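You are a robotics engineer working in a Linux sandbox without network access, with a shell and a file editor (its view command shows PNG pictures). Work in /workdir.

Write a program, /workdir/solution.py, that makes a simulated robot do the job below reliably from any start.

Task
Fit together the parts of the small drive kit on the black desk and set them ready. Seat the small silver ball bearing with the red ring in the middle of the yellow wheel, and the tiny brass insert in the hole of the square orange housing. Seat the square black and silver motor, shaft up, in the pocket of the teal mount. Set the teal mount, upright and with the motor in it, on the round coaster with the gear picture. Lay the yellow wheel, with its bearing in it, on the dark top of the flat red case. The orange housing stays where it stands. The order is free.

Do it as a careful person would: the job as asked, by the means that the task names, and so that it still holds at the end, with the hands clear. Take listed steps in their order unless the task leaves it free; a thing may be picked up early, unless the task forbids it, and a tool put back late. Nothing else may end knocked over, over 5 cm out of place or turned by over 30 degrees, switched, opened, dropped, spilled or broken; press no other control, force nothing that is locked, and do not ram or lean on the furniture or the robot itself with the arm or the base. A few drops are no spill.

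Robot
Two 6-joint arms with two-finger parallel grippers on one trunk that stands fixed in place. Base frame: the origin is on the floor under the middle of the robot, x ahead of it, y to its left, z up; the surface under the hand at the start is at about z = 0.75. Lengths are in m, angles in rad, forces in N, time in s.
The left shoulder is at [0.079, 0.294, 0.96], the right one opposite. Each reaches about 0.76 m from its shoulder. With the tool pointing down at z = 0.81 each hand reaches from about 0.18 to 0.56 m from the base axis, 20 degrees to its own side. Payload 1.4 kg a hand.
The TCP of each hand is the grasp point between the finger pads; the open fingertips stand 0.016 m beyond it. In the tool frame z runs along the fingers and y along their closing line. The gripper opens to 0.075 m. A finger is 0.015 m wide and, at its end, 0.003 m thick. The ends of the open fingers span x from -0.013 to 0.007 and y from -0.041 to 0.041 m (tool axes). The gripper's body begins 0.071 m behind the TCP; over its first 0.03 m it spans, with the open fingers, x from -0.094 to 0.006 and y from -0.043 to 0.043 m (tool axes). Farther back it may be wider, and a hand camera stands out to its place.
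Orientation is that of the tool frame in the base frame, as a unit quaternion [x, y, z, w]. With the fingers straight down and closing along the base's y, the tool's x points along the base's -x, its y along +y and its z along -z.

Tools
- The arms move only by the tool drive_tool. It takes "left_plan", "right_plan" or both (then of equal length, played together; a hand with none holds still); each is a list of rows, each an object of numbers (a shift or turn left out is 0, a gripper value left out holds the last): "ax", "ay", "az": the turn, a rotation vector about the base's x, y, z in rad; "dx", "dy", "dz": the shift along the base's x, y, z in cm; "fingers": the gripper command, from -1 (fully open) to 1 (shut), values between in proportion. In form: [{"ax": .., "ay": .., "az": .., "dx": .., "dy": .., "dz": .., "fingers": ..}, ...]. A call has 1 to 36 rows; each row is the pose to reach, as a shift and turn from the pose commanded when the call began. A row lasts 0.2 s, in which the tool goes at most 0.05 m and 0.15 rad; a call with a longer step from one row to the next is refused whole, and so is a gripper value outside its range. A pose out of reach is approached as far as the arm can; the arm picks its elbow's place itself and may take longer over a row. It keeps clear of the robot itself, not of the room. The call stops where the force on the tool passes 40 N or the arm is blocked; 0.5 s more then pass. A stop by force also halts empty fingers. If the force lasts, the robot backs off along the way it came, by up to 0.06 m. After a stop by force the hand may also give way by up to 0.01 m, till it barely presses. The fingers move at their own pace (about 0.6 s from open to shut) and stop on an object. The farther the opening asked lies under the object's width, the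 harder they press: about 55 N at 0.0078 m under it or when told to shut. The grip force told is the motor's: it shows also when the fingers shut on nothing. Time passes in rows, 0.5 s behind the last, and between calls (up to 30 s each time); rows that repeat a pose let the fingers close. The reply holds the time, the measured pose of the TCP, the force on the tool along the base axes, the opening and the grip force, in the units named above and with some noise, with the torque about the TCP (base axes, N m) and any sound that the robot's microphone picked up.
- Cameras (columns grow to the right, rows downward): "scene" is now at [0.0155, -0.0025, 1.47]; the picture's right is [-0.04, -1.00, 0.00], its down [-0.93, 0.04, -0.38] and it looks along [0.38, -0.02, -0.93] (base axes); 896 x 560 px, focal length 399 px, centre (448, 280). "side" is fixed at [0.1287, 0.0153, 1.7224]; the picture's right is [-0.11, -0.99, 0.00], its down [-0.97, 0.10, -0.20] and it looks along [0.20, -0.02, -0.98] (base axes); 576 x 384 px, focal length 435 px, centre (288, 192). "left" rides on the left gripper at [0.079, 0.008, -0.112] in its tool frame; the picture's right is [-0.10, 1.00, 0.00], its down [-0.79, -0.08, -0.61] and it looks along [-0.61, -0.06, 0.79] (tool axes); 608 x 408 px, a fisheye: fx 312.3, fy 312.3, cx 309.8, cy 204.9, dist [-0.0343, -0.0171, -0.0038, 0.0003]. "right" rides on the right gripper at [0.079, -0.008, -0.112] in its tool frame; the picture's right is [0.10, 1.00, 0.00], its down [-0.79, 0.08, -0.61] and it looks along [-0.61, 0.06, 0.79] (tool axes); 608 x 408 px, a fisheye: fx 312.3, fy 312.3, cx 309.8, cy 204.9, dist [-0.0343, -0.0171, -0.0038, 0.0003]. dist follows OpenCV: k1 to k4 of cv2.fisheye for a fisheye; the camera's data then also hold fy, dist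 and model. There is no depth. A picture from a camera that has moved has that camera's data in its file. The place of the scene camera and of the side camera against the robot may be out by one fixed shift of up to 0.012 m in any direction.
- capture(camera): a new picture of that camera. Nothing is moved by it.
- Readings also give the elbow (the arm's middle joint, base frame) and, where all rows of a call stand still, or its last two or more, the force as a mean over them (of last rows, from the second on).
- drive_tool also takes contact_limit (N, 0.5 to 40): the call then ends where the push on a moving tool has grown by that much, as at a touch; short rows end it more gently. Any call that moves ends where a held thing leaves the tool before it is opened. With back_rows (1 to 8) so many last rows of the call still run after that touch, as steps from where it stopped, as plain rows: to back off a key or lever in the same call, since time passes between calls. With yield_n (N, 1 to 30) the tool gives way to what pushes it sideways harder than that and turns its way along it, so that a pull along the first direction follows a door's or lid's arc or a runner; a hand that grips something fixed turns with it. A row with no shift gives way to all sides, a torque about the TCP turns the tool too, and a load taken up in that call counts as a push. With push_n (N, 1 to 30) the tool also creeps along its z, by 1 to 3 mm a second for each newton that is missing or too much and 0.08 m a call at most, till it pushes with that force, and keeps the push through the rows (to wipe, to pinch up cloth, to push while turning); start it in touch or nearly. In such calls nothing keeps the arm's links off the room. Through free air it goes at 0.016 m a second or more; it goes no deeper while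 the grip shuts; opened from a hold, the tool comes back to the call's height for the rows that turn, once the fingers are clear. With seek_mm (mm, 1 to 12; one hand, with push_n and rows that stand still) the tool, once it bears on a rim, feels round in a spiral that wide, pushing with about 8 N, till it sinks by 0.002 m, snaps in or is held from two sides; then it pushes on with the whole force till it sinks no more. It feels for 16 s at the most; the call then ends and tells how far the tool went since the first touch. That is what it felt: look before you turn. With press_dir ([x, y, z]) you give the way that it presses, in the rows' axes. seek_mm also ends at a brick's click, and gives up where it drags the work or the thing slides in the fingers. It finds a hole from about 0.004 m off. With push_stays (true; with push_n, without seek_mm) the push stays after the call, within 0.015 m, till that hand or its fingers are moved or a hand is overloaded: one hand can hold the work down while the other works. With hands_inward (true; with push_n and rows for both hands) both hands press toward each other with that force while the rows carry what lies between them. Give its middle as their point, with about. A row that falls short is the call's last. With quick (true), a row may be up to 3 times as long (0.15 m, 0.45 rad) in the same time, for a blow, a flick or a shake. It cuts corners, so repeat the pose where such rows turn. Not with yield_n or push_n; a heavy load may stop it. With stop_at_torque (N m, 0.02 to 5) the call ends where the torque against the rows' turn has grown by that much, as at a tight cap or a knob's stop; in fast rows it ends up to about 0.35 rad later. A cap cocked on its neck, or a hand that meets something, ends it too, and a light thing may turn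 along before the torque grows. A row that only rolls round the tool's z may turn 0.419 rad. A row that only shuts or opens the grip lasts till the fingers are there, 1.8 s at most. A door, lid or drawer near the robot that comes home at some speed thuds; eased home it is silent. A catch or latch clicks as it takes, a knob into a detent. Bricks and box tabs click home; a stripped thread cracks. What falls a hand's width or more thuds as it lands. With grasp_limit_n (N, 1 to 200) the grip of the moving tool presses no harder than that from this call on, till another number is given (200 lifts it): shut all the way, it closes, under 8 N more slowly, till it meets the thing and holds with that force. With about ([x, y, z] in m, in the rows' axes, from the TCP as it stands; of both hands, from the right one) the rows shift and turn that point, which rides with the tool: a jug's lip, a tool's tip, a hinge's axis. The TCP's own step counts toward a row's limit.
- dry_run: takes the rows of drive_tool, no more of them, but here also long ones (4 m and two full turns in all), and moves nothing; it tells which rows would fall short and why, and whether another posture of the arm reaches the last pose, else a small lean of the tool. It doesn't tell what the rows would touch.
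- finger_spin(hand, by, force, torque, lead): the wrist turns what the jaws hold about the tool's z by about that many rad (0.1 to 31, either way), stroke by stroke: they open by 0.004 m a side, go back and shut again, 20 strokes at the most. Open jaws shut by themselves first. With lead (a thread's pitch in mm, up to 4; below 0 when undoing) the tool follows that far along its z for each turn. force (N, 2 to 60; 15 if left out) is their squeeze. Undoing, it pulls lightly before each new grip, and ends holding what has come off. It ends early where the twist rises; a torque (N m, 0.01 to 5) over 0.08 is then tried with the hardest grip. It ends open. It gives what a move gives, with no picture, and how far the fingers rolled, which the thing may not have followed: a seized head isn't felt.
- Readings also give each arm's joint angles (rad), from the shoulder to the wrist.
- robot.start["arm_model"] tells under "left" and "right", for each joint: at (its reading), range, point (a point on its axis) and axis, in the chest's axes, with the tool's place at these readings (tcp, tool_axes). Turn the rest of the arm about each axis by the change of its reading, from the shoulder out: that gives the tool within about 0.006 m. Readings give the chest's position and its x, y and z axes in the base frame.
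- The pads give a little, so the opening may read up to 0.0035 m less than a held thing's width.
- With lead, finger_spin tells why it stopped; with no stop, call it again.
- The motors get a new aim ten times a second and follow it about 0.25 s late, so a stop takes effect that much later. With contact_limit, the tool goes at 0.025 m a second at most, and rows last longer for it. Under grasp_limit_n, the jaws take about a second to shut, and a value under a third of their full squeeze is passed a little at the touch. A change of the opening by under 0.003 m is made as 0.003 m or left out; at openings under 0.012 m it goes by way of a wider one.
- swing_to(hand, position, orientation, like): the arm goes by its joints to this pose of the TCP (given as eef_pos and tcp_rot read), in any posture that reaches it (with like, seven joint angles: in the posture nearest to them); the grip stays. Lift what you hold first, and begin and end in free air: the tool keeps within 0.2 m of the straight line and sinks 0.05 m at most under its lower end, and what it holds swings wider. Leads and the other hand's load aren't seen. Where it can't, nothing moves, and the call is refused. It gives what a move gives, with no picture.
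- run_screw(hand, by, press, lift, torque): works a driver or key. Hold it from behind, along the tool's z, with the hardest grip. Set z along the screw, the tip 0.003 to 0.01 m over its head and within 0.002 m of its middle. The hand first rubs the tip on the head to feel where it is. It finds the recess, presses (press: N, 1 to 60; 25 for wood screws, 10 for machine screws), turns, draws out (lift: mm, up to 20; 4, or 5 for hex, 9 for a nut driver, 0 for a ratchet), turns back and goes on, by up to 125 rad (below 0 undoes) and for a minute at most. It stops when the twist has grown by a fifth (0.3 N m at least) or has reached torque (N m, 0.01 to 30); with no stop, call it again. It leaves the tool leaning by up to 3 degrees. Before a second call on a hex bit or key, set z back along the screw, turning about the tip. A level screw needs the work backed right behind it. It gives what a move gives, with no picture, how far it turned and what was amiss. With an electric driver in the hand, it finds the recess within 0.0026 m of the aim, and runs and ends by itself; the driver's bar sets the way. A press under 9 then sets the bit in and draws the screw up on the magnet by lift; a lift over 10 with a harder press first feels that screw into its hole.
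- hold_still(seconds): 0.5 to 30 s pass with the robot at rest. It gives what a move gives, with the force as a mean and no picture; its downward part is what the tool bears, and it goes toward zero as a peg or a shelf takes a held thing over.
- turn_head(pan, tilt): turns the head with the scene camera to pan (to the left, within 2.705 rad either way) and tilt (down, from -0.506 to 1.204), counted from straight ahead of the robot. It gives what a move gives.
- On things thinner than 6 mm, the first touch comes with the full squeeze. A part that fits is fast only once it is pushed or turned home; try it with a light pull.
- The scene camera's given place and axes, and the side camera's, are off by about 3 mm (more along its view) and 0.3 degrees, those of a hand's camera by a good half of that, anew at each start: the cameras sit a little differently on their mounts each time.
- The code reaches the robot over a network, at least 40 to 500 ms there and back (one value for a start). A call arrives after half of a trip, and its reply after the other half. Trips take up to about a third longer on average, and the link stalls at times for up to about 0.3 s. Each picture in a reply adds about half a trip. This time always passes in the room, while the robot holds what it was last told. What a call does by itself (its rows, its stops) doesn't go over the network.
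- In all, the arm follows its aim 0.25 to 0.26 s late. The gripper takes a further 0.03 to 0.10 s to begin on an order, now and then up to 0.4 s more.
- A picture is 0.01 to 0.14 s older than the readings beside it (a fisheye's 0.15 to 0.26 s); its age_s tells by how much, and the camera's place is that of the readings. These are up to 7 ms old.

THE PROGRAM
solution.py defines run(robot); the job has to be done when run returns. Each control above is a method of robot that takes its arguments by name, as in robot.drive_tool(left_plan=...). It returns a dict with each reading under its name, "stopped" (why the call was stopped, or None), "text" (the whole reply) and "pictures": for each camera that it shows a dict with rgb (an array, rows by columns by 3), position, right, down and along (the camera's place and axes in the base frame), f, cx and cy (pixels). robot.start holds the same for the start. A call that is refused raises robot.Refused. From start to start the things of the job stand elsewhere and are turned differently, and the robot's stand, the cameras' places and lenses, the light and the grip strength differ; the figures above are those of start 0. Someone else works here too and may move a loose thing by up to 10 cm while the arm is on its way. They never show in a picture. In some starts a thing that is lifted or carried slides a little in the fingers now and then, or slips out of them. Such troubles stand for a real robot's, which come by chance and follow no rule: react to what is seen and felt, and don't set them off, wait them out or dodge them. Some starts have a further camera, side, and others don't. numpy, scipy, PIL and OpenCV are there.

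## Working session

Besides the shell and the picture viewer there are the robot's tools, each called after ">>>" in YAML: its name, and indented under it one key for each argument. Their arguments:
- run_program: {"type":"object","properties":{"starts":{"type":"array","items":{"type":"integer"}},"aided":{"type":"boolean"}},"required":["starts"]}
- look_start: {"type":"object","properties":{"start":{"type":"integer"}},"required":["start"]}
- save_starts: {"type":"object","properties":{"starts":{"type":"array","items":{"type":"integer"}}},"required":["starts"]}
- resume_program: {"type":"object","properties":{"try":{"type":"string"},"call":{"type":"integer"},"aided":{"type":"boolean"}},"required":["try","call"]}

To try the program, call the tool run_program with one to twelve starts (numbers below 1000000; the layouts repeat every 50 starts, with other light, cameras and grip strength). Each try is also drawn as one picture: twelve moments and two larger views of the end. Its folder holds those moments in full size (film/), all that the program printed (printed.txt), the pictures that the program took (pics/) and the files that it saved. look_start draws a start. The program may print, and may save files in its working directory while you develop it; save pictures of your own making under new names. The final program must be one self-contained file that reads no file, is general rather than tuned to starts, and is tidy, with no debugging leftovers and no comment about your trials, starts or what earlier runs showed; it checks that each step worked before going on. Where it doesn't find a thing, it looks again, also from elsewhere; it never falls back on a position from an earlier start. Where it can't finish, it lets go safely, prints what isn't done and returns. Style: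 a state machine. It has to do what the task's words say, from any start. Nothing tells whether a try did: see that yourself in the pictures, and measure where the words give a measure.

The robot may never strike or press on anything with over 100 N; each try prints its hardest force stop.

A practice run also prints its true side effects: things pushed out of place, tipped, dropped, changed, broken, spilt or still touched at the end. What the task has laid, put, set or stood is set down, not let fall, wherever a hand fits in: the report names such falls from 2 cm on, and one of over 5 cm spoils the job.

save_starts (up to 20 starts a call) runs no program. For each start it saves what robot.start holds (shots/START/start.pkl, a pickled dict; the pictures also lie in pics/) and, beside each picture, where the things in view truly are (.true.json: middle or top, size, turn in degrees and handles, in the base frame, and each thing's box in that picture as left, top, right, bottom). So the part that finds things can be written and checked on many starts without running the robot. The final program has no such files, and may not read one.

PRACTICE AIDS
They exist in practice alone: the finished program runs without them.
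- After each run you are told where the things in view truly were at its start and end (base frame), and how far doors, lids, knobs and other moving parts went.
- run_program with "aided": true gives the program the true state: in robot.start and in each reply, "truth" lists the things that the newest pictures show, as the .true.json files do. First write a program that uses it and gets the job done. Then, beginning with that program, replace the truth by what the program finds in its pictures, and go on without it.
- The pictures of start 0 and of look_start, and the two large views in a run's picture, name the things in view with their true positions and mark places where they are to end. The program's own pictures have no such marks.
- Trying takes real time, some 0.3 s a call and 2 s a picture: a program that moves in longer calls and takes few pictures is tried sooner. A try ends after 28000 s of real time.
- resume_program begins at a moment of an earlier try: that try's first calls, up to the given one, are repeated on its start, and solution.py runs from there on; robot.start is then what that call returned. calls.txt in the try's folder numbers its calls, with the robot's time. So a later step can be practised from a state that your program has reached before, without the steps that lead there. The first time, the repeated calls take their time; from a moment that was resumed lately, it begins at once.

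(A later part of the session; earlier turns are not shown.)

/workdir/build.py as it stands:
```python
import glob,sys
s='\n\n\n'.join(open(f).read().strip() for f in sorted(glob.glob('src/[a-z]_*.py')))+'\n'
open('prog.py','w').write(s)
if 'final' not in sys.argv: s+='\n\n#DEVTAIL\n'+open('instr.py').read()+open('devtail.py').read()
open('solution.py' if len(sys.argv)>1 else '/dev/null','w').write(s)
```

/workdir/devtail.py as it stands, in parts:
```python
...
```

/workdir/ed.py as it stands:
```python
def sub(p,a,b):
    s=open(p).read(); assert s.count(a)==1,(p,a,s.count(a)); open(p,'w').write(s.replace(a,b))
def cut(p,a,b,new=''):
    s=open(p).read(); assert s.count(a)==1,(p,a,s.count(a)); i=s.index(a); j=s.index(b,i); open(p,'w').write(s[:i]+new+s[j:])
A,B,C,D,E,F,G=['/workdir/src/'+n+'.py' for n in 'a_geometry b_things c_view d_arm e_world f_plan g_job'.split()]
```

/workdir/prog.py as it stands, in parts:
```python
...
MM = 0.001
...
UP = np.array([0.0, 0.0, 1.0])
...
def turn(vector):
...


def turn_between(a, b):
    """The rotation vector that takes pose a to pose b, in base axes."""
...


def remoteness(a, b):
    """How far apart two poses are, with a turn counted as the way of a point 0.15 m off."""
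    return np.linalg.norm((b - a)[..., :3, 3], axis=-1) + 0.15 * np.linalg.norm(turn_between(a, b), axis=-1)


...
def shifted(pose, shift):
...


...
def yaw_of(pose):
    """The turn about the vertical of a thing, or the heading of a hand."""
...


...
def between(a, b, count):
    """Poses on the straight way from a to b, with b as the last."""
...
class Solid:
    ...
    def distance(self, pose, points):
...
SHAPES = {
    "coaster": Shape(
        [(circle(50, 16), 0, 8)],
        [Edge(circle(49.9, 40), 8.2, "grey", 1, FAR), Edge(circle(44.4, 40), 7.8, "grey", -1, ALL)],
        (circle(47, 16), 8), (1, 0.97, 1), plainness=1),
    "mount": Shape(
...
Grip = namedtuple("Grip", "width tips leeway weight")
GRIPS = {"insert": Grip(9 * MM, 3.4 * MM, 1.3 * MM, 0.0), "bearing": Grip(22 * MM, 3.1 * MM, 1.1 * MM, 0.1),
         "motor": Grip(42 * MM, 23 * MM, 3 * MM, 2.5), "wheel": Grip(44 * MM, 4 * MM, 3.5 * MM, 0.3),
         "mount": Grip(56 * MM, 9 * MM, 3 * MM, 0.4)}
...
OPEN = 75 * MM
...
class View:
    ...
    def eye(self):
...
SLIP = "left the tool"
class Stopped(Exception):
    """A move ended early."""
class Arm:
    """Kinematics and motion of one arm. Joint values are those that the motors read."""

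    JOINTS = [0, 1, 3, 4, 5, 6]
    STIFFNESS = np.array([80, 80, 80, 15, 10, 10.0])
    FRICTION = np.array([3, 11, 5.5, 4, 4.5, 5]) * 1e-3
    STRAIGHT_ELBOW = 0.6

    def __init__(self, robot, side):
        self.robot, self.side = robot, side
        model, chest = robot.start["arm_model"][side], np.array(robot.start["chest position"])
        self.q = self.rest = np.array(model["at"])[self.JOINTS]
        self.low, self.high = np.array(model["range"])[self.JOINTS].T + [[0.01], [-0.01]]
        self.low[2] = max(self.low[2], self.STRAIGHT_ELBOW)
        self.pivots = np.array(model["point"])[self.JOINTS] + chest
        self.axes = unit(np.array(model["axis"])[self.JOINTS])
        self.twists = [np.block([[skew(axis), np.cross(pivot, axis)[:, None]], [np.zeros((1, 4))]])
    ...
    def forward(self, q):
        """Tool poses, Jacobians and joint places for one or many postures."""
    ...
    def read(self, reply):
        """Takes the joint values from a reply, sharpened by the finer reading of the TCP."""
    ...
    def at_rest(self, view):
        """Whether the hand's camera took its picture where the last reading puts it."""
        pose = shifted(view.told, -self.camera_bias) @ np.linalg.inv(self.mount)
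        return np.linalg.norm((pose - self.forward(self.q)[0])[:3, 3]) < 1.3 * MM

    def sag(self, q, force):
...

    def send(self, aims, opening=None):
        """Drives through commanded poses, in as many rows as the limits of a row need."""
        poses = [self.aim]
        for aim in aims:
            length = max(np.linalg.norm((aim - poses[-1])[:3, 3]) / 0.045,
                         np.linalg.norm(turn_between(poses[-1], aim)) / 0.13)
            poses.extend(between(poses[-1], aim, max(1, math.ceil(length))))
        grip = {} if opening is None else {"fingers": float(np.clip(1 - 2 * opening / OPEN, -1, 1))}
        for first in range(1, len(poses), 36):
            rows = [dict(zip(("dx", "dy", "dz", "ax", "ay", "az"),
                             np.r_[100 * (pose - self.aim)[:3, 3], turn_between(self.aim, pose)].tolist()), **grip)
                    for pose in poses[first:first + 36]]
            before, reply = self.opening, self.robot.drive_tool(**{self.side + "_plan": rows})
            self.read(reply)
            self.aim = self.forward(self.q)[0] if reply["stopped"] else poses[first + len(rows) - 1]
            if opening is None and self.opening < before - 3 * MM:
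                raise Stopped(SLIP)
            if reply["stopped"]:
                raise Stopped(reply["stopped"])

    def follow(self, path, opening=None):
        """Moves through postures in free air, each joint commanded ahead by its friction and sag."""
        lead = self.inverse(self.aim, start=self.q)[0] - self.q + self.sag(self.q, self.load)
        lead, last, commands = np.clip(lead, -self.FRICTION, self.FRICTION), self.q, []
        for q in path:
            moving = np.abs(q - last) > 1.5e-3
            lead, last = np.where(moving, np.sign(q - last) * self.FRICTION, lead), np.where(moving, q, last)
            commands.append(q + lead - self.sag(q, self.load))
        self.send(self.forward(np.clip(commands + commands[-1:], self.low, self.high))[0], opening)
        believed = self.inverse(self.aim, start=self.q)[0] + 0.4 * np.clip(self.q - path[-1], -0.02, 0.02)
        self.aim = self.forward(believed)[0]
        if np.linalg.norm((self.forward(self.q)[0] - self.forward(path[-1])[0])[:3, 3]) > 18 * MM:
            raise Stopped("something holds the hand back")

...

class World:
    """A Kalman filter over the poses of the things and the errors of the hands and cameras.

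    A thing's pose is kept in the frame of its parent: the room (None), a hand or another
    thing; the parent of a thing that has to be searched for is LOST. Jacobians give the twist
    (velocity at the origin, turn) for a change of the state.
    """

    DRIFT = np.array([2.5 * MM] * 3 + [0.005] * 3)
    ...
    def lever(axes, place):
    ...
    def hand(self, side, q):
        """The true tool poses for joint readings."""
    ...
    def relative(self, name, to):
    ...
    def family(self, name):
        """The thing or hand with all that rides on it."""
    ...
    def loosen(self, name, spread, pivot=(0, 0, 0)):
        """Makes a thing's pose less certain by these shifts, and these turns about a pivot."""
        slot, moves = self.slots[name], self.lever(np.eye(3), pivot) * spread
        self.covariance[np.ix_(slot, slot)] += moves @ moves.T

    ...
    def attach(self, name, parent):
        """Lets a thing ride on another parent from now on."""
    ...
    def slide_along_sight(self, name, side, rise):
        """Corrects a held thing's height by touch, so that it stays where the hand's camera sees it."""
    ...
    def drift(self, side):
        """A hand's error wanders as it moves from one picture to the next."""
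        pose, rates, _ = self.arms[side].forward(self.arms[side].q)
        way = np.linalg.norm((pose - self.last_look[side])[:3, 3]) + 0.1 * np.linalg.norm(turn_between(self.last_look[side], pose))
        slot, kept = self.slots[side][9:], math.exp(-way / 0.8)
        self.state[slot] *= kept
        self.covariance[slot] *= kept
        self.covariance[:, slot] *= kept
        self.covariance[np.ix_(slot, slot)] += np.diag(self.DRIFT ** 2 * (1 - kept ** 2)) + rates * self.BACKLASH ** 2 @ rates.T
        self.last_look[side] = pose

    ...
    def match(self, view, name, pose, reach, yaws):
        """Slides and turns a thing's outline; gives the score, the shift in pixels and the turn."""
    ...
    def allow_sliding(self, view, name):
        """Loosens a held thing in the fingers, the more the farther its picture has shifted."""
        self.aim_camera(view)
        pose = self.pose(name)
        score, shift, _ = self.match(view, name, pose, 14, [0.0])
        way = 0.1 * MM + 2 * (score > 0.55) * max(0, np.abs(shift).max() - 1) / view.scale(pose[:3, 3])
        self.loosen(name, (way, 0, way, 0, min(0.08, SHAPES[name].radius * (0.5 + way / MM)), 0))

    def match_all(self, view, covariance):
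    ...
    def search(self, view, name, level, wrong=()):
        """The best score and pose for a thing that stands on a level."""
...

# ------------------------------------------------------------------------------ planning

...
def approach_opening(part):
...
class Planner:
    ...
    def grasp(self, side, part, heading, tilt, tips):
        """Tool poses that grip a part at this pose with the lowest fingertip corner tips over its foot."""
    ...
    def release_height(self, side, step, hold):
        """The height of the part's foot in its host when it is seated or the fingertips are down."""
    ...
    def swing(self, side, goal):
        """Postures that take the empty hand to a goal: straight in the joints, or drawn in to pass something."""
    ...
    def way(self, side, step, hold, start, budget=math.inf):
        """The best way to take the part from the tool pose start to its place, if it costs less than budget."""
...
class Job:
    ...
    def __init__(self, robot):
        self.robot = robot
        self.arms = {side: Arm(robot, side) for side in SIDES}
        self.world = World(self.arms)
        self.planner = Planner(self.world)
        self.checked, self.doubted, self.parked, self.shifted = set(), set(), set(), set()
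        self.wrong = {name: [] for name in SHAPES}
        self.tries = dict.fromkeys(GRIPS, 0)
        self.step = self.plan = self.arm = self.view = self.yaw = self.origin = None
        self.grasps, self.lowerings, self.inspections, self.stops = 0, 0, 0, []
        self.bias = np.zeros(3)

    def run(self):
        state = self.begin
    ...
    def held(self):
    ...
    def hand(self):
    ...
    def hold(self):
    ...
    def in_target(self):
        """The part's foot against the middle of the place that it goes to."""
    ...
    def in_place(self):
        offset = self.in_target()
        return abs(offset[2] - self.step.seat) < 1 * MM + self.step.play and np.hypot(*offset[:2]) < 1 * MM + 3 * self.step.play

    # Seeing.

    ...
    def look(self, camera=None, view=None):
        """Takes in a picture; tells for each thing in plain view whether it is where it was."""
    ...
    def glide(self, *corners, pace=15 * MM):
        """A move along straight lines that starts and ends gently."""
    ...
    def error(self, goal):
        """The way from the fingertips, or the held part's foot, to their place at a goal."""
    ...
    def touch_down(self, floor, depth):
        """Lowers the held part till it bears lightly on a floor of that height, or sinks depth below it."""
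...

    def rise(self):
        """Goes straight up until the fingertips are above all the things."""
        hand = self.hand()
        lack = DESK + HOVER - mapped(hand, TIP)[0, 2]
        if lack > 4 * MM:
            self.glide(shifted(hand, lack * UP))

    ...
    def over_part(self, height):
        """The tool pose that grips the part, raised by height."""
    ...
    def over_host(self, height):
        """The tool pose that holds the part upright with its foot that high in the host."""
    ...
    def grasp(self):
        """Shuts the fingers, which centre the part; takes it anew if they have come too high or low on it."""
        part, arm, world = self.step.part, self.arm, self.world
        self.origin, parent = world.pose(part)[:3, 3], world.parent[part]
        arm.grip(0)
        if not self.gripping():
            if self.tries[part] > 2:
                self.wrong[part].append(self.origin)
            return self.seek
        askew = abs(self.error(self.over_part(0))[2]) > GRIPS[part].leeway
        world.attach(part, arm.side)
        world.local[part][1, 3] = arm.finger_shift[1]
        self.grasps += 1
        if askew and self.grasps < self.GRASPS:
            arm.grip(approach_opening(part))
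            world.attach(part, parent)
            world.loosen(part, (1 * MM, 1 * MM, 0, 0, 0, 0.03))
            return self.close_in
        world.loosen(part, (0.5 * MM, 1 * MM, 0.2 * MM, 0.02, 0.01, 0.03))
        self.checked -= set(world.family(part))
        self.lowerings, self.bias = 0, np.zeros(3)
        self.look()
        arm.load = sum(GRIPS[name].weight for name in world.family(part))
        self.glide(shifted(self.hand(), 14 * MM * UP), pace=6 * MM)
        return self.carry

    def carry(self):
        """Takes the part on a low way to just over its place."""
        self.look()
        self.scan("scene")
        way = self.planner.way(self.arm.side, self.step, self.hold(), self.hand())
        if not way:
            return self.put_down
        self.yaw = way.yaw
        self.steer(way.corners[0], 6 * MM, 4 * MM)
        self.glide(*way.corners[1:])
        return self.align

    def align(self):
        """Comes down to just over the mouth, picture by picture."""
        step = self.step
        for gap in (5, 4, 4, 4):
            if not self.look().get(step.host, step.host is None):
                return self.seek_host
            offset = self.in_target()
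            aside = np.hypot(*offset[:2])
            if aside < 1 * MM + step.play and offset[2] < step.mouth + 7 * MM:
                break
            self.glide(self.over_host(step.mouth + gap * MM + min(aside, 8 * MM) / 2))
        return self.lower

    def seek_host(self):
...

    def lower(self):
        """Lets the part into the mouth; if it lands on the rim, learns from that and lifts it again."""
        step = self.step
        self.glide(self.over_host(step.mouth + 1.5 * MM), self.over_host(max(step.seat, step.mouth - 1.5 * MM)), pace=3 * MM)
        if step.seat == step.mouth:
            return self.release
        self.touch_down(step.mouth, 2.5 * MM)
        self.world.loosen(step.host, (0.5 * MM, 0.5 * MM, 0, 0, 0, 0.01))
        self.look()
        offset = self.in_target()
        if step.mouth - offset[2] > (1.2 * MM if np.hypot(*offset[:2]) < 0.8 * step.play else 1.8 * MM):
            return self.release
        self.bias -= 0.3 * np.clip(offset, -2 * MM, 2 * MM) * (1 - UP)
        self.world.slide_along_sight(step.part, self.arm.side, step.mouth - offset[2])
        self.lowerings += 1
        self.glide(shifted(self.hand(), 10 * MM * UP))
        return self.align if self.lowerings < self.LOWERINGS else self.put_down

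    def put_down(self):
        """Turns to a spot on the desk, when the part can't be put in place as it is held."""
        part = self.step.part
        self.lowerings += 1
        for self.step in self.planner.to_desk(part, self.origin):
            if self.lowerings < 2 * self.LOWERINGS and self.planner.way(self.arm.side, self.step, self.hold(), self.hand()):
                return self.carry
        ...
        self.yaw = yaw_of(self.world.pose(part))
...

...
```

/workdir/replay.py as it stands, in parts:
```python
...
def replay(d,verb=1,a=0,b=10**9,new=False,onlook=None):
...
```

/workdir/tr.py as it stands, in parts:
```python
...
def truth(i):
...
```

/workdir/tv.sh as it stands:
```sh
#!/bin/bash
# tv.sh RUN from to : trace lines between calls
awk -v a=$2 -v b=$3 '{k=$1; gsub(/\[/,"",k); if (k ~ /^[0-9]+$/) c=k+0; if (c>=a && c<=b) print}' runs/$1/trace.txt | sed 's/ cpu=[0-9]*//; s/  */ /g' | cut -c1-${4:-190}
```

```bash
cd /workdir; export OMP_NUM_THREADS=1 OPENBLAS_NUM_THREADS=1; cp -r src src_026; cat > e12.py <<'EOF'
from ed import *
cut(D,'''    def send(self, aims, opening=None):
''','''    def follow(self''','''    def play(self, poses, opening):
        """One call of the robot, with a row for each commanded pose."""
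        grip = {} if opening is None else {"fingers": float(np.clip(1 - 2 * opening / OPEN, -1, 1))}
        rows = [dict(zip(("dx", "dy", "dz", "ax", "ay", "az"),
                         np.r_[100 * (pose - self.aim)[:3, 3], turn_between(self.aim, pose)].tolist()), **grip)
                for pose in poses]
        before, reply = self.opening, self.robot.drive_tool(**{self.side + "_plan": rows})
        self.read(reply)
        self.aim = self.forward(self.q)[0] if reply["stopped"] else poses[-1]
        if opening is None and self.opening < before - 3 * MM:
            raise Stopped(SLIP)
        if reply["stopped"]:
            raise Stopped(reply["stopped"])

    def send(self, aims, opening=None):
        """Drives through commanded poses, in as many rows as the limits of a row need.

        A heavy part that slips may be caught by a narrower piece and dragged along, which the
        robot does not notice. So it goes in short stretches, each with a check of the grip.
        """
        poses = [self.aim]
        for aim in aims:
            length = max(distance(poses[-1], aim) / 0.045, np.linalg.norm(turn_between(poses[-1], aim)) / 0.13)
            poses.extend(between(poses[-1], aim, max(1, math.ceil(length))))
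        stretch, rows = self.STRETCH if self.load > self.HEAVY else math.inf, []
        for pose in poses[1:]:
            if len(rows) == 36 or (rows and distance(self.aim, pose) > stretch):
                self.play(rows, opening)
                rows = []
            rows.append(pose)
        self.play(rows, opening)

''')
sub(D,'''    STRAIGHT_ELBOW = 0.6
''','''    STRAIGHT_ELBOW = 0.6
    HEAVY, STRETCH = 2.0, 32 * MM
''')
sub(D,'''        if np.linalg.norm((self.forward(self.q)[0] - self.forward(path[-1])[0])[:3, 3]) > 18 * MM:
''','''        if distance(self.forward(self.q)[0], self.forward(path[-1])[0]) > 18 * MM:
''')
sub(D,'''        return np.linalg.norm((pose - self.forward(self.q)[0])[:3, 3]) < 1.3 * MM
''','''        return distance(pose, self.forward(self.q)[0]) < 1.3 * MM
''')
sub(A,'''def remoteness(a, b):
''','''def distance(a, b):
    return np.linalg.norm((b - a)[..., :3, 3], axis=-1)


def remoteness(a, b):
''')
sub(A,'''    return np.linalg.norm((b - a)[..., :3, 3], axis=-1) + 0.15 * np.linalg.norm(turn_between(a, b), axis=-1)
''','''    return distance(a, b) + 0.15 * np.linalg.norm(turn_between(a, b), axis=-1)
''')
sub(E,'''        way = np.linalg.norm((pose - self.last_look[side])[:3, 3]) + 0.1 * np.linalg.norm(turn_between(self.last_look[side], pose))
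''','''        way = distance(self.last_look[side], pose) + 0.1 * np.linalg.norm(turn_between(self.last_look[side], pose))
''')
sub(E,'''        """Makes a thing's pose less certain by these shifts, and these turns about a pivot."""
        slot, moves = self.slots[name], self.lever(np.eye(3), pivot) * spread
''','''        """Makes a thing's pose less certain by shifts, and turns about a pivot, along its parent's level axes."""
        base = self.pose(self.parent[name])
        slot, moves = self.slots[name], self.lever(base[:3, :3].T @ turn(yaw_of(base) * UP), pivot) * spread
''')
sub(E,'''        """Loosens a held thing in the fingers, the more the farther its picture has shifted."""
''','''        """Loosens a held thing in the fingers, the more the farther its picture has shifted.

        The picture of a small thing doesn't tell its distance, so its height is left to the touch.
        """
''')
sub(E,'''        self.loosen(name, (way, 0, way, 0, min(0.08, SHAPES[name].radius * (0.5 + way / MM)), 0))
''','''        radius = SHAPES[name].radius
        self.loosen(name, (way, 0, way * (radius > 15 * MM), 0, min(0.08, radius * (0.5 + way / MM)), 0))
''')
sub(G,'''        world.loosen(part, (0.5 * MM, 1 * MM, 0.2 * MM, 0.02, 0.01, 0.03))
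''','''        world.loosen(part, (1 * MM, 1 * MM, 0.1 * MM, 0.02, 0.01, 0.03))
''')
sub(G,'''        offset = self.in_target()
        if step.mouth - offset[2] > (1.2 * MM if np.hypot(*offset[:2]) < 0.8 * step.play else 1.8 * MM):
            return self.release
''','''        offset, depth = self.in_target(), step.mouth - self.planner.release_height(self.arm.side, step, self.hold())
        share = 0.45 if np.hypot(*offset[:2]) < 0.8 * step.play else 0.62
        if step.mouth - offset[2] > share * np.clip(depth, 2 * MM, 3.2 * MM):
            return self.release
''')
sub(G,'''        self.world.slide_along_sight(step.part, self.arm.side, step.mouth - offset[2])
        self.lowerings += 1
''','''        self.world.slide_along_sight(step.part, self.arm.side, 0.7 * (step.mouth - offset[2]))
        self.lowerings += 1 if depth > 1.5 * MM else 4
''')
sub(B,'''Grip(9 * MM, 3.4 * MM, 1.3 * MM, 0.0), "bearing": Grip(22 * MM, 3.1 * MM, 1.1 * MM, 0.1),''','''Grip(9 * MM, 3.8 * MM, 1.2 * MM, 0.0), "bearing": Grip(22 * MM, 3.3 * MM, 1 * MM, 0.1),''')
sub(G,'''        self.glide(*way.corners[1:])
''','''        self.glide(*way.corners[1:], pace=10 * MM)
''')
EOF
PYTHONPATH=. python e12.py && python build.py
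cat > q13.py <<'EOF'
"""in-hand height error of small parts up to the first landing, old vs new code"""
import sys,glob,io,contextlib; from replay import *
for d in sorted(glob.glob(sys.argv[1]))[int(sys.argv[2])::2]:
  for new in (False,True):
    rec={}
    def on(M,J,F,s,v):
        W=J.world
        if v.camera in M.SIDES and J.held() and J.step.part in('insert','bearing') and J.step.host and TN[J.step.part] in F.truth:
            p,h=J.step.part,J.step.host; T=F.truth[TN[p]]
            e=(W.pose(p)-W.pose(h))[:3,3]-(np.array(T['centre'])-[*F.truth[TN[h]]['centre'][:2],.75+T['size'][2]/2])
            rec.setdefault(p,[]).append(f'{e[2]*1000:.1f}'+('' if s.get(p) else '*'))
    with contextlib.redirect_stdout(io.StringIO()): replay(d,-1,0,80,new,on)
    print(d[9:],'new' if new else 'old',' | '.join(p[:3]+' '+' '.join(v[:9]) for p,v in rec.items()),flush=True)
EOF
(timeout 550 python q13.py 'runs/026_*' 0 > v/a.txt 2>&1 &); timeout 550 python q13.py 'runs/026_*' 1 > v/b.txt 2>&1; sleep 10; cat v/a.txt v/b.txt
```

```text
start50 old ins 1.5* 1.6* 2.5* 2.3 2.5 1.9 3.7 3.7 3.5
start50 new 
start56 old ins -0.8* -0.7* -0.9 -0.2 -0.4 -0.7 | bea -0.5 0.8 0.8 0.8 0.5
start56 new 
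start58 old ins -0.4* -0.3* -1.5 -2.5 -2.9 | bea -0.7 -0.8 0.1 0.5 0.2 -0.4
start58 new 
start63 old ins -0.6* 0.2* -1.3 -1.5 -1.8 | bea -0.5 -0.4 -0.3 -0.6 -0.4 -0.1 0.8
start63 new ins -0.6* 0.2*
start67 old ins -0.7* -0.1* -0.4 -0.9 -0.7 -0.8 | bea -0.6 0.4 -0.5 -0.7 -0.7
start67 new ins -0.7* -0.1* -0.4 -0.8 -0.6 -0.7
start84 old ins -0.7 -0.5 0.0 0.0 0.1 -0.1 | bea -0.7 -0.2 -0.3 -0.4 -0.2 -0.1 1.3 0.7 1.0
start84 new ins -0.7 -0.5 0.1 0.1 0.1 -0.1
start53 old ins -0.8* -0.6* -0.4 -0.2 -0.7 | bea -0.6 -0.1 -0.4 0.1 -0.8 -0.4
start53 new ins -0.8* -0.6* -0.4 -0.2 -0.8 | bea -0.6 -0.2 -0.4 0.0 -0.8 -0.4
start57 old ins -0.5* 0.3* -0.5 -1.3 -0.9 -0.5 | bea -0.4 -0.2 0.1 0.2 -0.4
start57 new 
start59 old ins -0.5* 0.1* -0.0* -0.6 -0.6 -0.5 | bea -0.5 0.5 0.7 0.3 -0.2
start59 new 
start66 old ins -0.5* 0.0* -1.9 -1.1 -1.5 | bea -0.6 -0.1 -0.0 -0.2 -0.5 -0.4
start66 new ins -0.5* 0.0* -1.8 -1.0
start80 old ins -0.8* -0.6* -0.2 0.3 -0.5 -0.4 | bea -0.1 0.1 -0.6 -0.7 -0.1 -0.1
start80 new ins -0.8* -0.6* -0.2 0.4 -0.4 -0.4
start89 old ins -0.5 -0.2* 0.1 -0.3 0.1 | bea -0.5 0.3 -0.1 -0.5 -0.1 0.1
start89 new ins -0.5 -0.3* 0.1 -0.2 0.0
```

```bash
cd /workdir; export OMP_NUM_THREADS=1 OPENBLAS_NUM_THREADS=1; cat > q13.py <<'EOF'
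"""in-hand height error of small parts; the run's own code with World taken from prog.py"""
import sys,glob,io,contextlib,replay as RP; from replay import *
old=RP.module
def module(d,new):
    M=old(d,False)
    if new:
        s=open('prog.py').read()
        for a,b in(('def distance(a, b)','def remoteness'),('class World:','# ------------------------------------------------------------------------------ planning')):
            exec(s[s.index(a):s.index(b)],M.__dict__)
        lo=M.World.loosen
        def loosen(W,n,sp,*x): return lo(W,n,(1e-3,1e-3,1e-4,.02,.01,.03) if tuple(sp)==(0.5*1e-3,1e-3,0.2*1e-3,.02,.01,.03) else sp,*x)
        M.World.loosen=loosen
    return M
RP.module=module
for d in sorted(glob.glob(sys.argv[1]))[int(sys.argv[2])::2]:
  for new in (True,):
    rec={}
    def on(M,J,F,s,v):
        W=J.world
        if v.camera in M.SIDES and J.held() and J.step.part in('insert','bearing') and J.step.host and TN[J.step.part] in F.truth:
            p,h=J.step.part,J.step.host; T=F.truth[TN[p]]
            e=(W.pose(p)-W.pose(h))[:3,3]-(np.array(T['centre'])-[*F.truth[TN[h]]['centre'][:2],.75+T['size'][2]/2])
            rec.setdefault(p,[]).append(f'{e[2]*1000:.1f}'+('' if s.get(p) else '*')+f'({W.relative(p,v.camera)[2,3]*1000:.1f})')
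    with contextlib.redirect_stdout(io.StringIO()): replay(d,-1,0,80,new,on)
    print(d[9:],' | '.join(p[:3]+' '+' '.join(v[:7]) for p,v in rec.items()),flush=True)
EOF
(timeout 550 python q13.py 'runs/026_*' 0 > v/a.txt 2>&1 &); timeout 550 python q13.py 'runs/026_*' 1 > v/b.txt 2>&1; sleep 10; cat v/a.txt v/b.txt; ./tv.sh 026_start50 9 75 150 | grep -v "search\|^\[.*\(survey\|choose\)\|nudge\|follow"
```

```text
start50 ins 1.5*(19.5) 1.6*(19.5) 2.5*(19.5) 2.3(19.5) 2.5(19.5) 2.0(19.5) 3.8(18.5)
start56 ins -0.8*(21.2) -0.7*(21.2) -0.9(21.2) -0.2(21.2) -0.4(21.2) -0.7(21.3) | bea -0.3(20.1) 0.7(20.0) 0.6(20.0) 0.6(20.0) 0.2(20.0)
start58 ins -0.4*(19.0) -0.3*(18.9) 0.1(18.9) -0.4(18.9) -0.3(19.0)
start63 ins -0.6*(23.7) 0.2*(23.7) -1.3(24.0) -1.4(24.2) -1.7(24.2) | bea -0.5(23.7) -0.4(23.6) -0.3(23.6) -0.6(23.6) -0.4(23.5) -0.1(23.5) 0.8(22.9)
start67 ins -0.7*(21.0) -0.1*(21.0) -0.4(21.0) -0.8(21.0) -0.6(21.0) -0.7(21.0) | bea -0.6(19.6) 0.5(19.6) -0.4(19.6) -0.6(19.6)
start84 ins -0.7(18.0) -0.5(18.0) 0.1(17.9) 0.1(17.9) 0.1(17.9) -0.1(17.9) | bea -0.7(18.4) -0.2(18.3) -0.3(18.3) -0.4(18.4) -0.2(18.4) -0.0(18.4) 1.3(17.0)
start53 ins -0.8*(18.3) -0.6*(18.3) -0.4(18.3) -0.2(18.3) -0.8(18.3) | bea -0.6(17.3) -0.2(17.3) -0.4(17.3) 0.0(17.3) -0.8(17.3) -0.4(17.3)
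start57 ins -0.5*(19.5) 0.3*(19.5) -0.4(19.6) -1.2(19.6) -0.8(19.7) -0.4(19.7) | bea -0.4(19.2) -0.2(19.1) 0.1(19.1) 0.2(19.1) -0.4(19.2)
start59 ins -0.5*(19.5) 0.1*(19.5) -0.0*(19.5) -0.6(19.6) -0.5(19.6) -0.4(19.6) | bea -0.6(19.9) 0.4(19.8) 0.7(19.9) 0.2(19.8) -0.2(19.8)
start66 ins -0.5*(22.9) 0.0*(22.9) -1.8(23.0) -1.0(23.0)
start80 ins -0.8*(18.8) -0.6*(18.9) -0.2(18.8) 0.4(18.8) -0.4(18.8) -0.4(18.8) | bea -0.1(18.8) -0.2(18.7) -1.1(18.7) -1.2(18.7) -0.7(18.7) -0.7(18.7)
start89 ins -0.5(21.0) -0.3*(20.9) 0.1(21.1) -0.2(21.2) 0.0(21.2) | bea -0.6(20.3) 0.2(20.3) -0.1(20.3) -0.5(20.3) -0.0(20.3) 0.2(20.3)
 9 left coa whe mot ins | tip-p [-0.8 -0.2 38.7] fs [1.5 -0.3 -0.4]
 12 left coa whe mot ins | tip-p [-0.8 -0.4 16.1] fs [1.5 -0.3 -0.4]
[12 t=23] close_in insert
 16 left coa whe mot ins | tip-p [1.5 0.3 4.7] fs [1.5 -0.3 -0.4]
 19 left coa whe mot ins | tip-p [-0.2 -0.8 3.7] fs [1.5 -0.3 -0.4]
[19 t=30] grasp insert
 20 grip [0.0] went [0.8 -0.4 1.4] F[-1.7 1.8 0.1] w 7.6
 21 grip [29.0] went [-0.2 0.5 0.5] F[-3.5 3.7 -0.1] w 28.6
[21 t=32] close_in insert
 24 left coa whe mot ins | tip-p [-0.1 0.2 3.7] fs [1.5 -0.3 -0.4]
[24 t=35] grasp insert
 25 grip [0.0] went [-2.3 2.2 -3.3] F[-2.0 1.6 -0.4] w 7.6
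 26 grip [29.0] went [-0.0 0.4 -0.9] F[-0.5 0.4 0.6] w 28.6
[26 t=37] close_in insert
 28 left coa whe mot ins | tip-p [-0.0 1.3 3.6] fs [1.5 -0.3 -0.4]
[28 t=39] grasp insert
 29 grip [0.0] went [1.3 0.1 1.9] F[-3.5 4.3 0.2] w 7.6
 30 grip [29.0] went [1.0 -0.9 2.3] F[-3.4 3.9 -0.2] w 28.6
[30 t=41] close_in insert
 32 left coa whe mot ins | tip-p [2.8 0.4 4.4] fs [1.5 -0.3 -0.4]
 39 left coa whe mot ins | tip-p [-0.7 0.5 3.9] fs [1.5 -0.3 -0.4]
[39 t=50] grasp insert
 40 grip [0.0] went [-0.5 -0.2 0.0] F[1.0 0.0 0.3] w 7.6
 41 left coa whe mot | p-h [173.2 -92.4 2.0] lean [-0.1 0.0] in [0.8 -0.0 19.9] w 7.6 TRUE [174.0 -92.3 0.5]
[42 t=53] carry insert
 43 left coa whe mot | p-h [172.7 -92.5 13.1] lean [0.4 0.3] in [0.8 -0.0 19.9] w 7.6 TRUE [174.0 -92.3 11.5]
 44 scene mou mot
[46 t=61] align insert
 47 left coa mou whe hou | p-h [2.1 -1.0 40.0] lean [-0.1 -0.0] in [0.8 -0.0 19.9] w 7.6 TRUE [3.4 -1.2 37.5]
 49 left coa mou whe hou ins | p-h [2.3 1.0 32.8] lean [-0.3 -0.0] in [0.9 0.2 19.9] w 7.6 TRUE [3.9 1.0 30.5]
 51 left coa mou whe hou ins | p-h [0.0 1.1 29.0] lean [0.2 -0.2] in [0.9 0.2 20.0] w 7.6 TRUE [1.0 0.3 26.5]
[51 t=64] lower insert
 55 left coa mou whe hou ins | p-h [-1.9 -0.4 22.4] lean [0.5 -0.3] in [0.9 0.3 20.0] w 7.6 TRUE [-0.7 -1.2 20.5]
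[56 t=70] align insert
 57 left coa mou whe hou ins | p-h [-4.6 0.8 31.2] lean [1.3 -0.4] in [1.6 0.3 18.9] w 7.6 TRUE [2.2 -0.4 27.5]
 59 left coa mou whe hou ins | p-h [0.9 -0.4 31.2] lean [-0.0 -0.1] in [1.6 0.3 19.0] w 7.6 TRUE [7.8 -2.0 27.5]
 61 left coa mou whe ins | p-h [0.1 -0.2 27.0] lean [-0.0 0.1] in [1.6 0.4 19.0] w 7.6 TRUE [6.6 -1.3 23.5]
[61 t=74] seek_host insert
 61 left coa mou whe hou ins | p-h [3.7 -0.8 26.8] lean [0.1 0.0] in [1.6 0.4 19.1] w 7.6 TRUE [6.6 -1.3 23.5]
[61 t=74] carry insert
 62 left coa mou whe hou ins | p-h [3.7 -0.8 26.8] lean [0.3 -0.0] in [1.6 0.4 19.1] w 7.6 TRUE [6.6 -1.3 23.5]
 63 scene coa mou whe hou cas mot bea
[65 t=77] align insert
 66 left coa mou whe hou ins | p-h [0.6 -0.2 37.0] lean [0.3 -0.0] in [1.6 0.4 19.1] w 7.6 TRUE [3.4 -1.1 33.5]
 68 left coa mou whe hou ins | p-h [2.2 0.6 30.4] lean [-0.4 0.1] in [1.6 0.4 19.2] w 7.6 TRUE [5.1 0.3 27.5]
 70 left coa mou whe hou ins | p-h [0.3 0.9 29.6] lean [0.1 0.0] in [1.6 0.4 19.2] w 7.6 TRUE [3.2 -0.2 26.5]
[70 t=81] lower insert
 75 left coa mou whe hou ins | p-h [1.0 0.9 26.3] lean [-0.2 -0.1] in [1.6 0.4 19.3] w 7.6 TRUE [3.2 -0.2 23.5]
```

```bash
cd /workdir; cat > q14.py <<'EOF'
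import glob,re,sys,numpy as np,collections
rows=collections.defaultdict(list)
for f in sorted(sum((glob.glob(g+'/trace.txt') for g in sys.argv[1:]),[])):
    L=open(f).read().split('\n'); st=None; first={}
    for i,l in enumerate(L):
        m=re.match(r'\[(\d+) .*\] (\w+) (\w*)',l)
        if m:
            st,part=m[2],m[3]
            if st=='grasp': n=0
            continue
        if st=='lower' and 'TRUE' in l and part in('insert','bearing','motor'):
            e=np.array(re.search(r'p-h \[(.*?)\]',l)[1].split(),float); t=np.array(re.search(r'TRUE \[(.*?)\]',l)[1].split(),float)
            nxt=next((re.match(r'\[(\d+) .*\] (\w+)',x)[2] for x in L[i:] if x.startswith('[')),'')
            mouth={'insert':23.5,'bearing':16,'motor':25}[part]
            rows[part].append((f[5:-10],l.split()[0],n,np.hypot(*e[:2]),mouth-e[2],np.hypot(*t[:2]),mouth-t[2],nxt=='release')); n+=1
for p,R in rows.items():
    a=np.array([r[2:] for r in R],float); f=a[:,0]==0; err=a[f,2]-a[f,4]
    print(p,len(a),'first landings',f.sum(),'released at once',a[f,5].sum(),'sink err q',np.quantile(err,[0,.05,.25,.5,.75,.95,1]).round(1))
    rim=a[:,4]<.9
    print('  rim landings: est sink',np.sort(a[rim&f,2]).round(1))
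    print('  in: est sink low',np.sort(a[~rim&f,2]).round(1)[:14])
    for r in R:
        if r[7] and r[6]<1.4: print('  RELEASED SHALLOW',r[:3],np.round(r[3:7],1))
EOF
python q14.py 'runs/01[6-9]_*' 'runs/02[3-6]_*'
```

```text
insert 69 first landings 54 released at once 43.0 sink err q [-1.9 -0.3  0.2  0.5  0.8  1.6  2.9]
  rim landings: est sink [-0.3  0.   0.1  0.2  0.3  0.5  0.6  1.2  1.4  1.8  2.9]
  in: est sink low [1.1 1.3 2.3 2.5 2.5 2.5 2.6 2.7 2.7 2.8 2.9 3.  3.  3. ]
  RELEASED SHALLOW ('017_start19', '30', 0) [0.3 1.3 0.  1. ]
  RELEASED SHALLOW ('026_start58', '27', 0) [0.6 2.9 2.2 0. ]
bearing 113 first landings 56 released at once 42.0 sink err q [-0.9 -0.4 -0.   0.2  0.6  0.8  1.1]
  rim landings: est sink [-0.1  0.1  0.2  0.3  0.4  0.5  0.6  0.7  0.9  1.   1. ]
  in: est sink low [0.6 1.1 1.6 1.9 2.  2.1 2.2 2.2 2.2 2.3 2.4 2.4 2.5 2.6]
motor 70 first landings 60 released at once 55.0 sink err q [-14.7  -0.6  -0.1   0.2   0.5   0.7   1. ]
  rim landings: est sink [-0.1  0.1  0.3  0.4]
  in: est sink low [-2.7  2.2  2.3  2.3  2.3  2.4  2.5  2.6  2.6  2.6  2.7  2.7  2.8  2.8]
```

```bash
cd /workdir; export OMP_NUM_THREADS=1 OPENBLAS_NUM_THREADS=1; cat > e13.py <<'EOF'
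from ed import *
cut(G,'''        askew = abs(self.error(self.over_part(0))[2]) > GRIPS[part].leeway
''','''        arm.load = sum(GRIPS''','''        world.attach(part, arm.side)
        world.local[part][1, 3] = arm.finger_shift[1]
        world.loosen(part, (1 * MM, 1 * MM, 0.1 * MM, 0.02, 0.01, 0.03))
        self.look()
        world.slide_along_sight(part, arm.side, self.origin[2] - world.pose(part)[2, 3])
        self.grasps += 1
        if abs(self.error(self.over_part(0))[2]) > GRIPS[part].leeway and self.grasps < self.GRASPS:
            world.attach(part, parent)
            arm.grip(approach_opening(part))
            world.loosen(part, (1 * MM, 1 * MM, 0, 0, 0, 0.03))
            return self.close_in
        self.checked -= set(world.family(part))
        self.lowerings, self.bias, self.gauged = 0, np.zeros(3), False
''')
sub(G,'''        self.bias = np.zeros(3)

    def run''','''        self.bias, self.gauged = np.zeros(3), False

    def run''')
sub(G,'''            self.glide(self.over_host(step.mouth + gap * MM + min(aside, 8 * MM) / 2))
        return self.lower
''','''            self.glide(self.over_host(step.mouth + gap * MM + min(aside, 8 * MM) / 2))
        return self.gauge if 0 < step.mouth - step.seat < 5 * MM and not self.gauged else self.lower
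''')
sub(G,'''    def lower(self):
''','''    def gauge(self):
        """Touches the rim of a shallow seat with the part, to tell later whether it has sunk in."""
        step, aside = self.step, 4.5 * MM * self.hand()[:3, 1]
        self.glide(*(shifted(self.over_host(step.mouth + gap), aside) for gap in (4 * MM, 0)), pace=3 * MM)
        self.touch_down(step.mouth, 4 * MM)
        self.draw_back(self.feel(), 1, 6 * MM)
        self.gauged = True
        return self.align

    def lower(self):
''')
cut(G,'''        self.world.loosen(step.host, (0.5 * MM, 0.5 * MM, 0, 0, 0, 0.01))
        self.look()
''','''    def put_down''','''        offset, depth = self.feel(), step.mouth - self.planner.release_height(self.arm.side, step, self.hold())
        share = 0.45 if np.hypot(*offset[:2]) < 0.8 * step.play else 0.62
        if step.mouth - offset[2] > share * np.clip(depth, 2 * MM, 3.2 * MM):
            return self.release
        self.bias -= 0.3 * np.clip(offset, -2 * MM, 2 * MM) * (1 - UP)
        self.lowerings += 1 if depth > 1.3 * MM else 4
        self.draw_back(offset, 0.5, 10 * MM)
        return self.align if self.lowerings < self.LOWERINGS else self.put_down

''')
sub(G,'''    def rise(self):
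''','''    def feel(self):
        """Where the held part's foot is in its host, which the touch may have shifted."""
        self.world.loosen(self.step.host, (0.5 * MM, 0.5 * MM, 0, 0, 0, 0.01))
        self.look()
        return self.in_target()

    def draw_back(self, offset, trust, rise):
        """Lifts the held part off the rim, and learns from the height at which it met it."""
        self.world.slide_along_sight(self.step.part, self.arm.side, trust * (self.step.mouth - offset[2]))
        self.glide(shifted(self.hand(), rise * UP))
        self.world.loosen(self.step.host, (1.5 * MM, 1.5 * MM, 0, 0, 0, 0.02))

    def rise(self):
''')
EOF
PYTHONPATH=. python e13.py && python build.py dev
```

```text
(no output)
```

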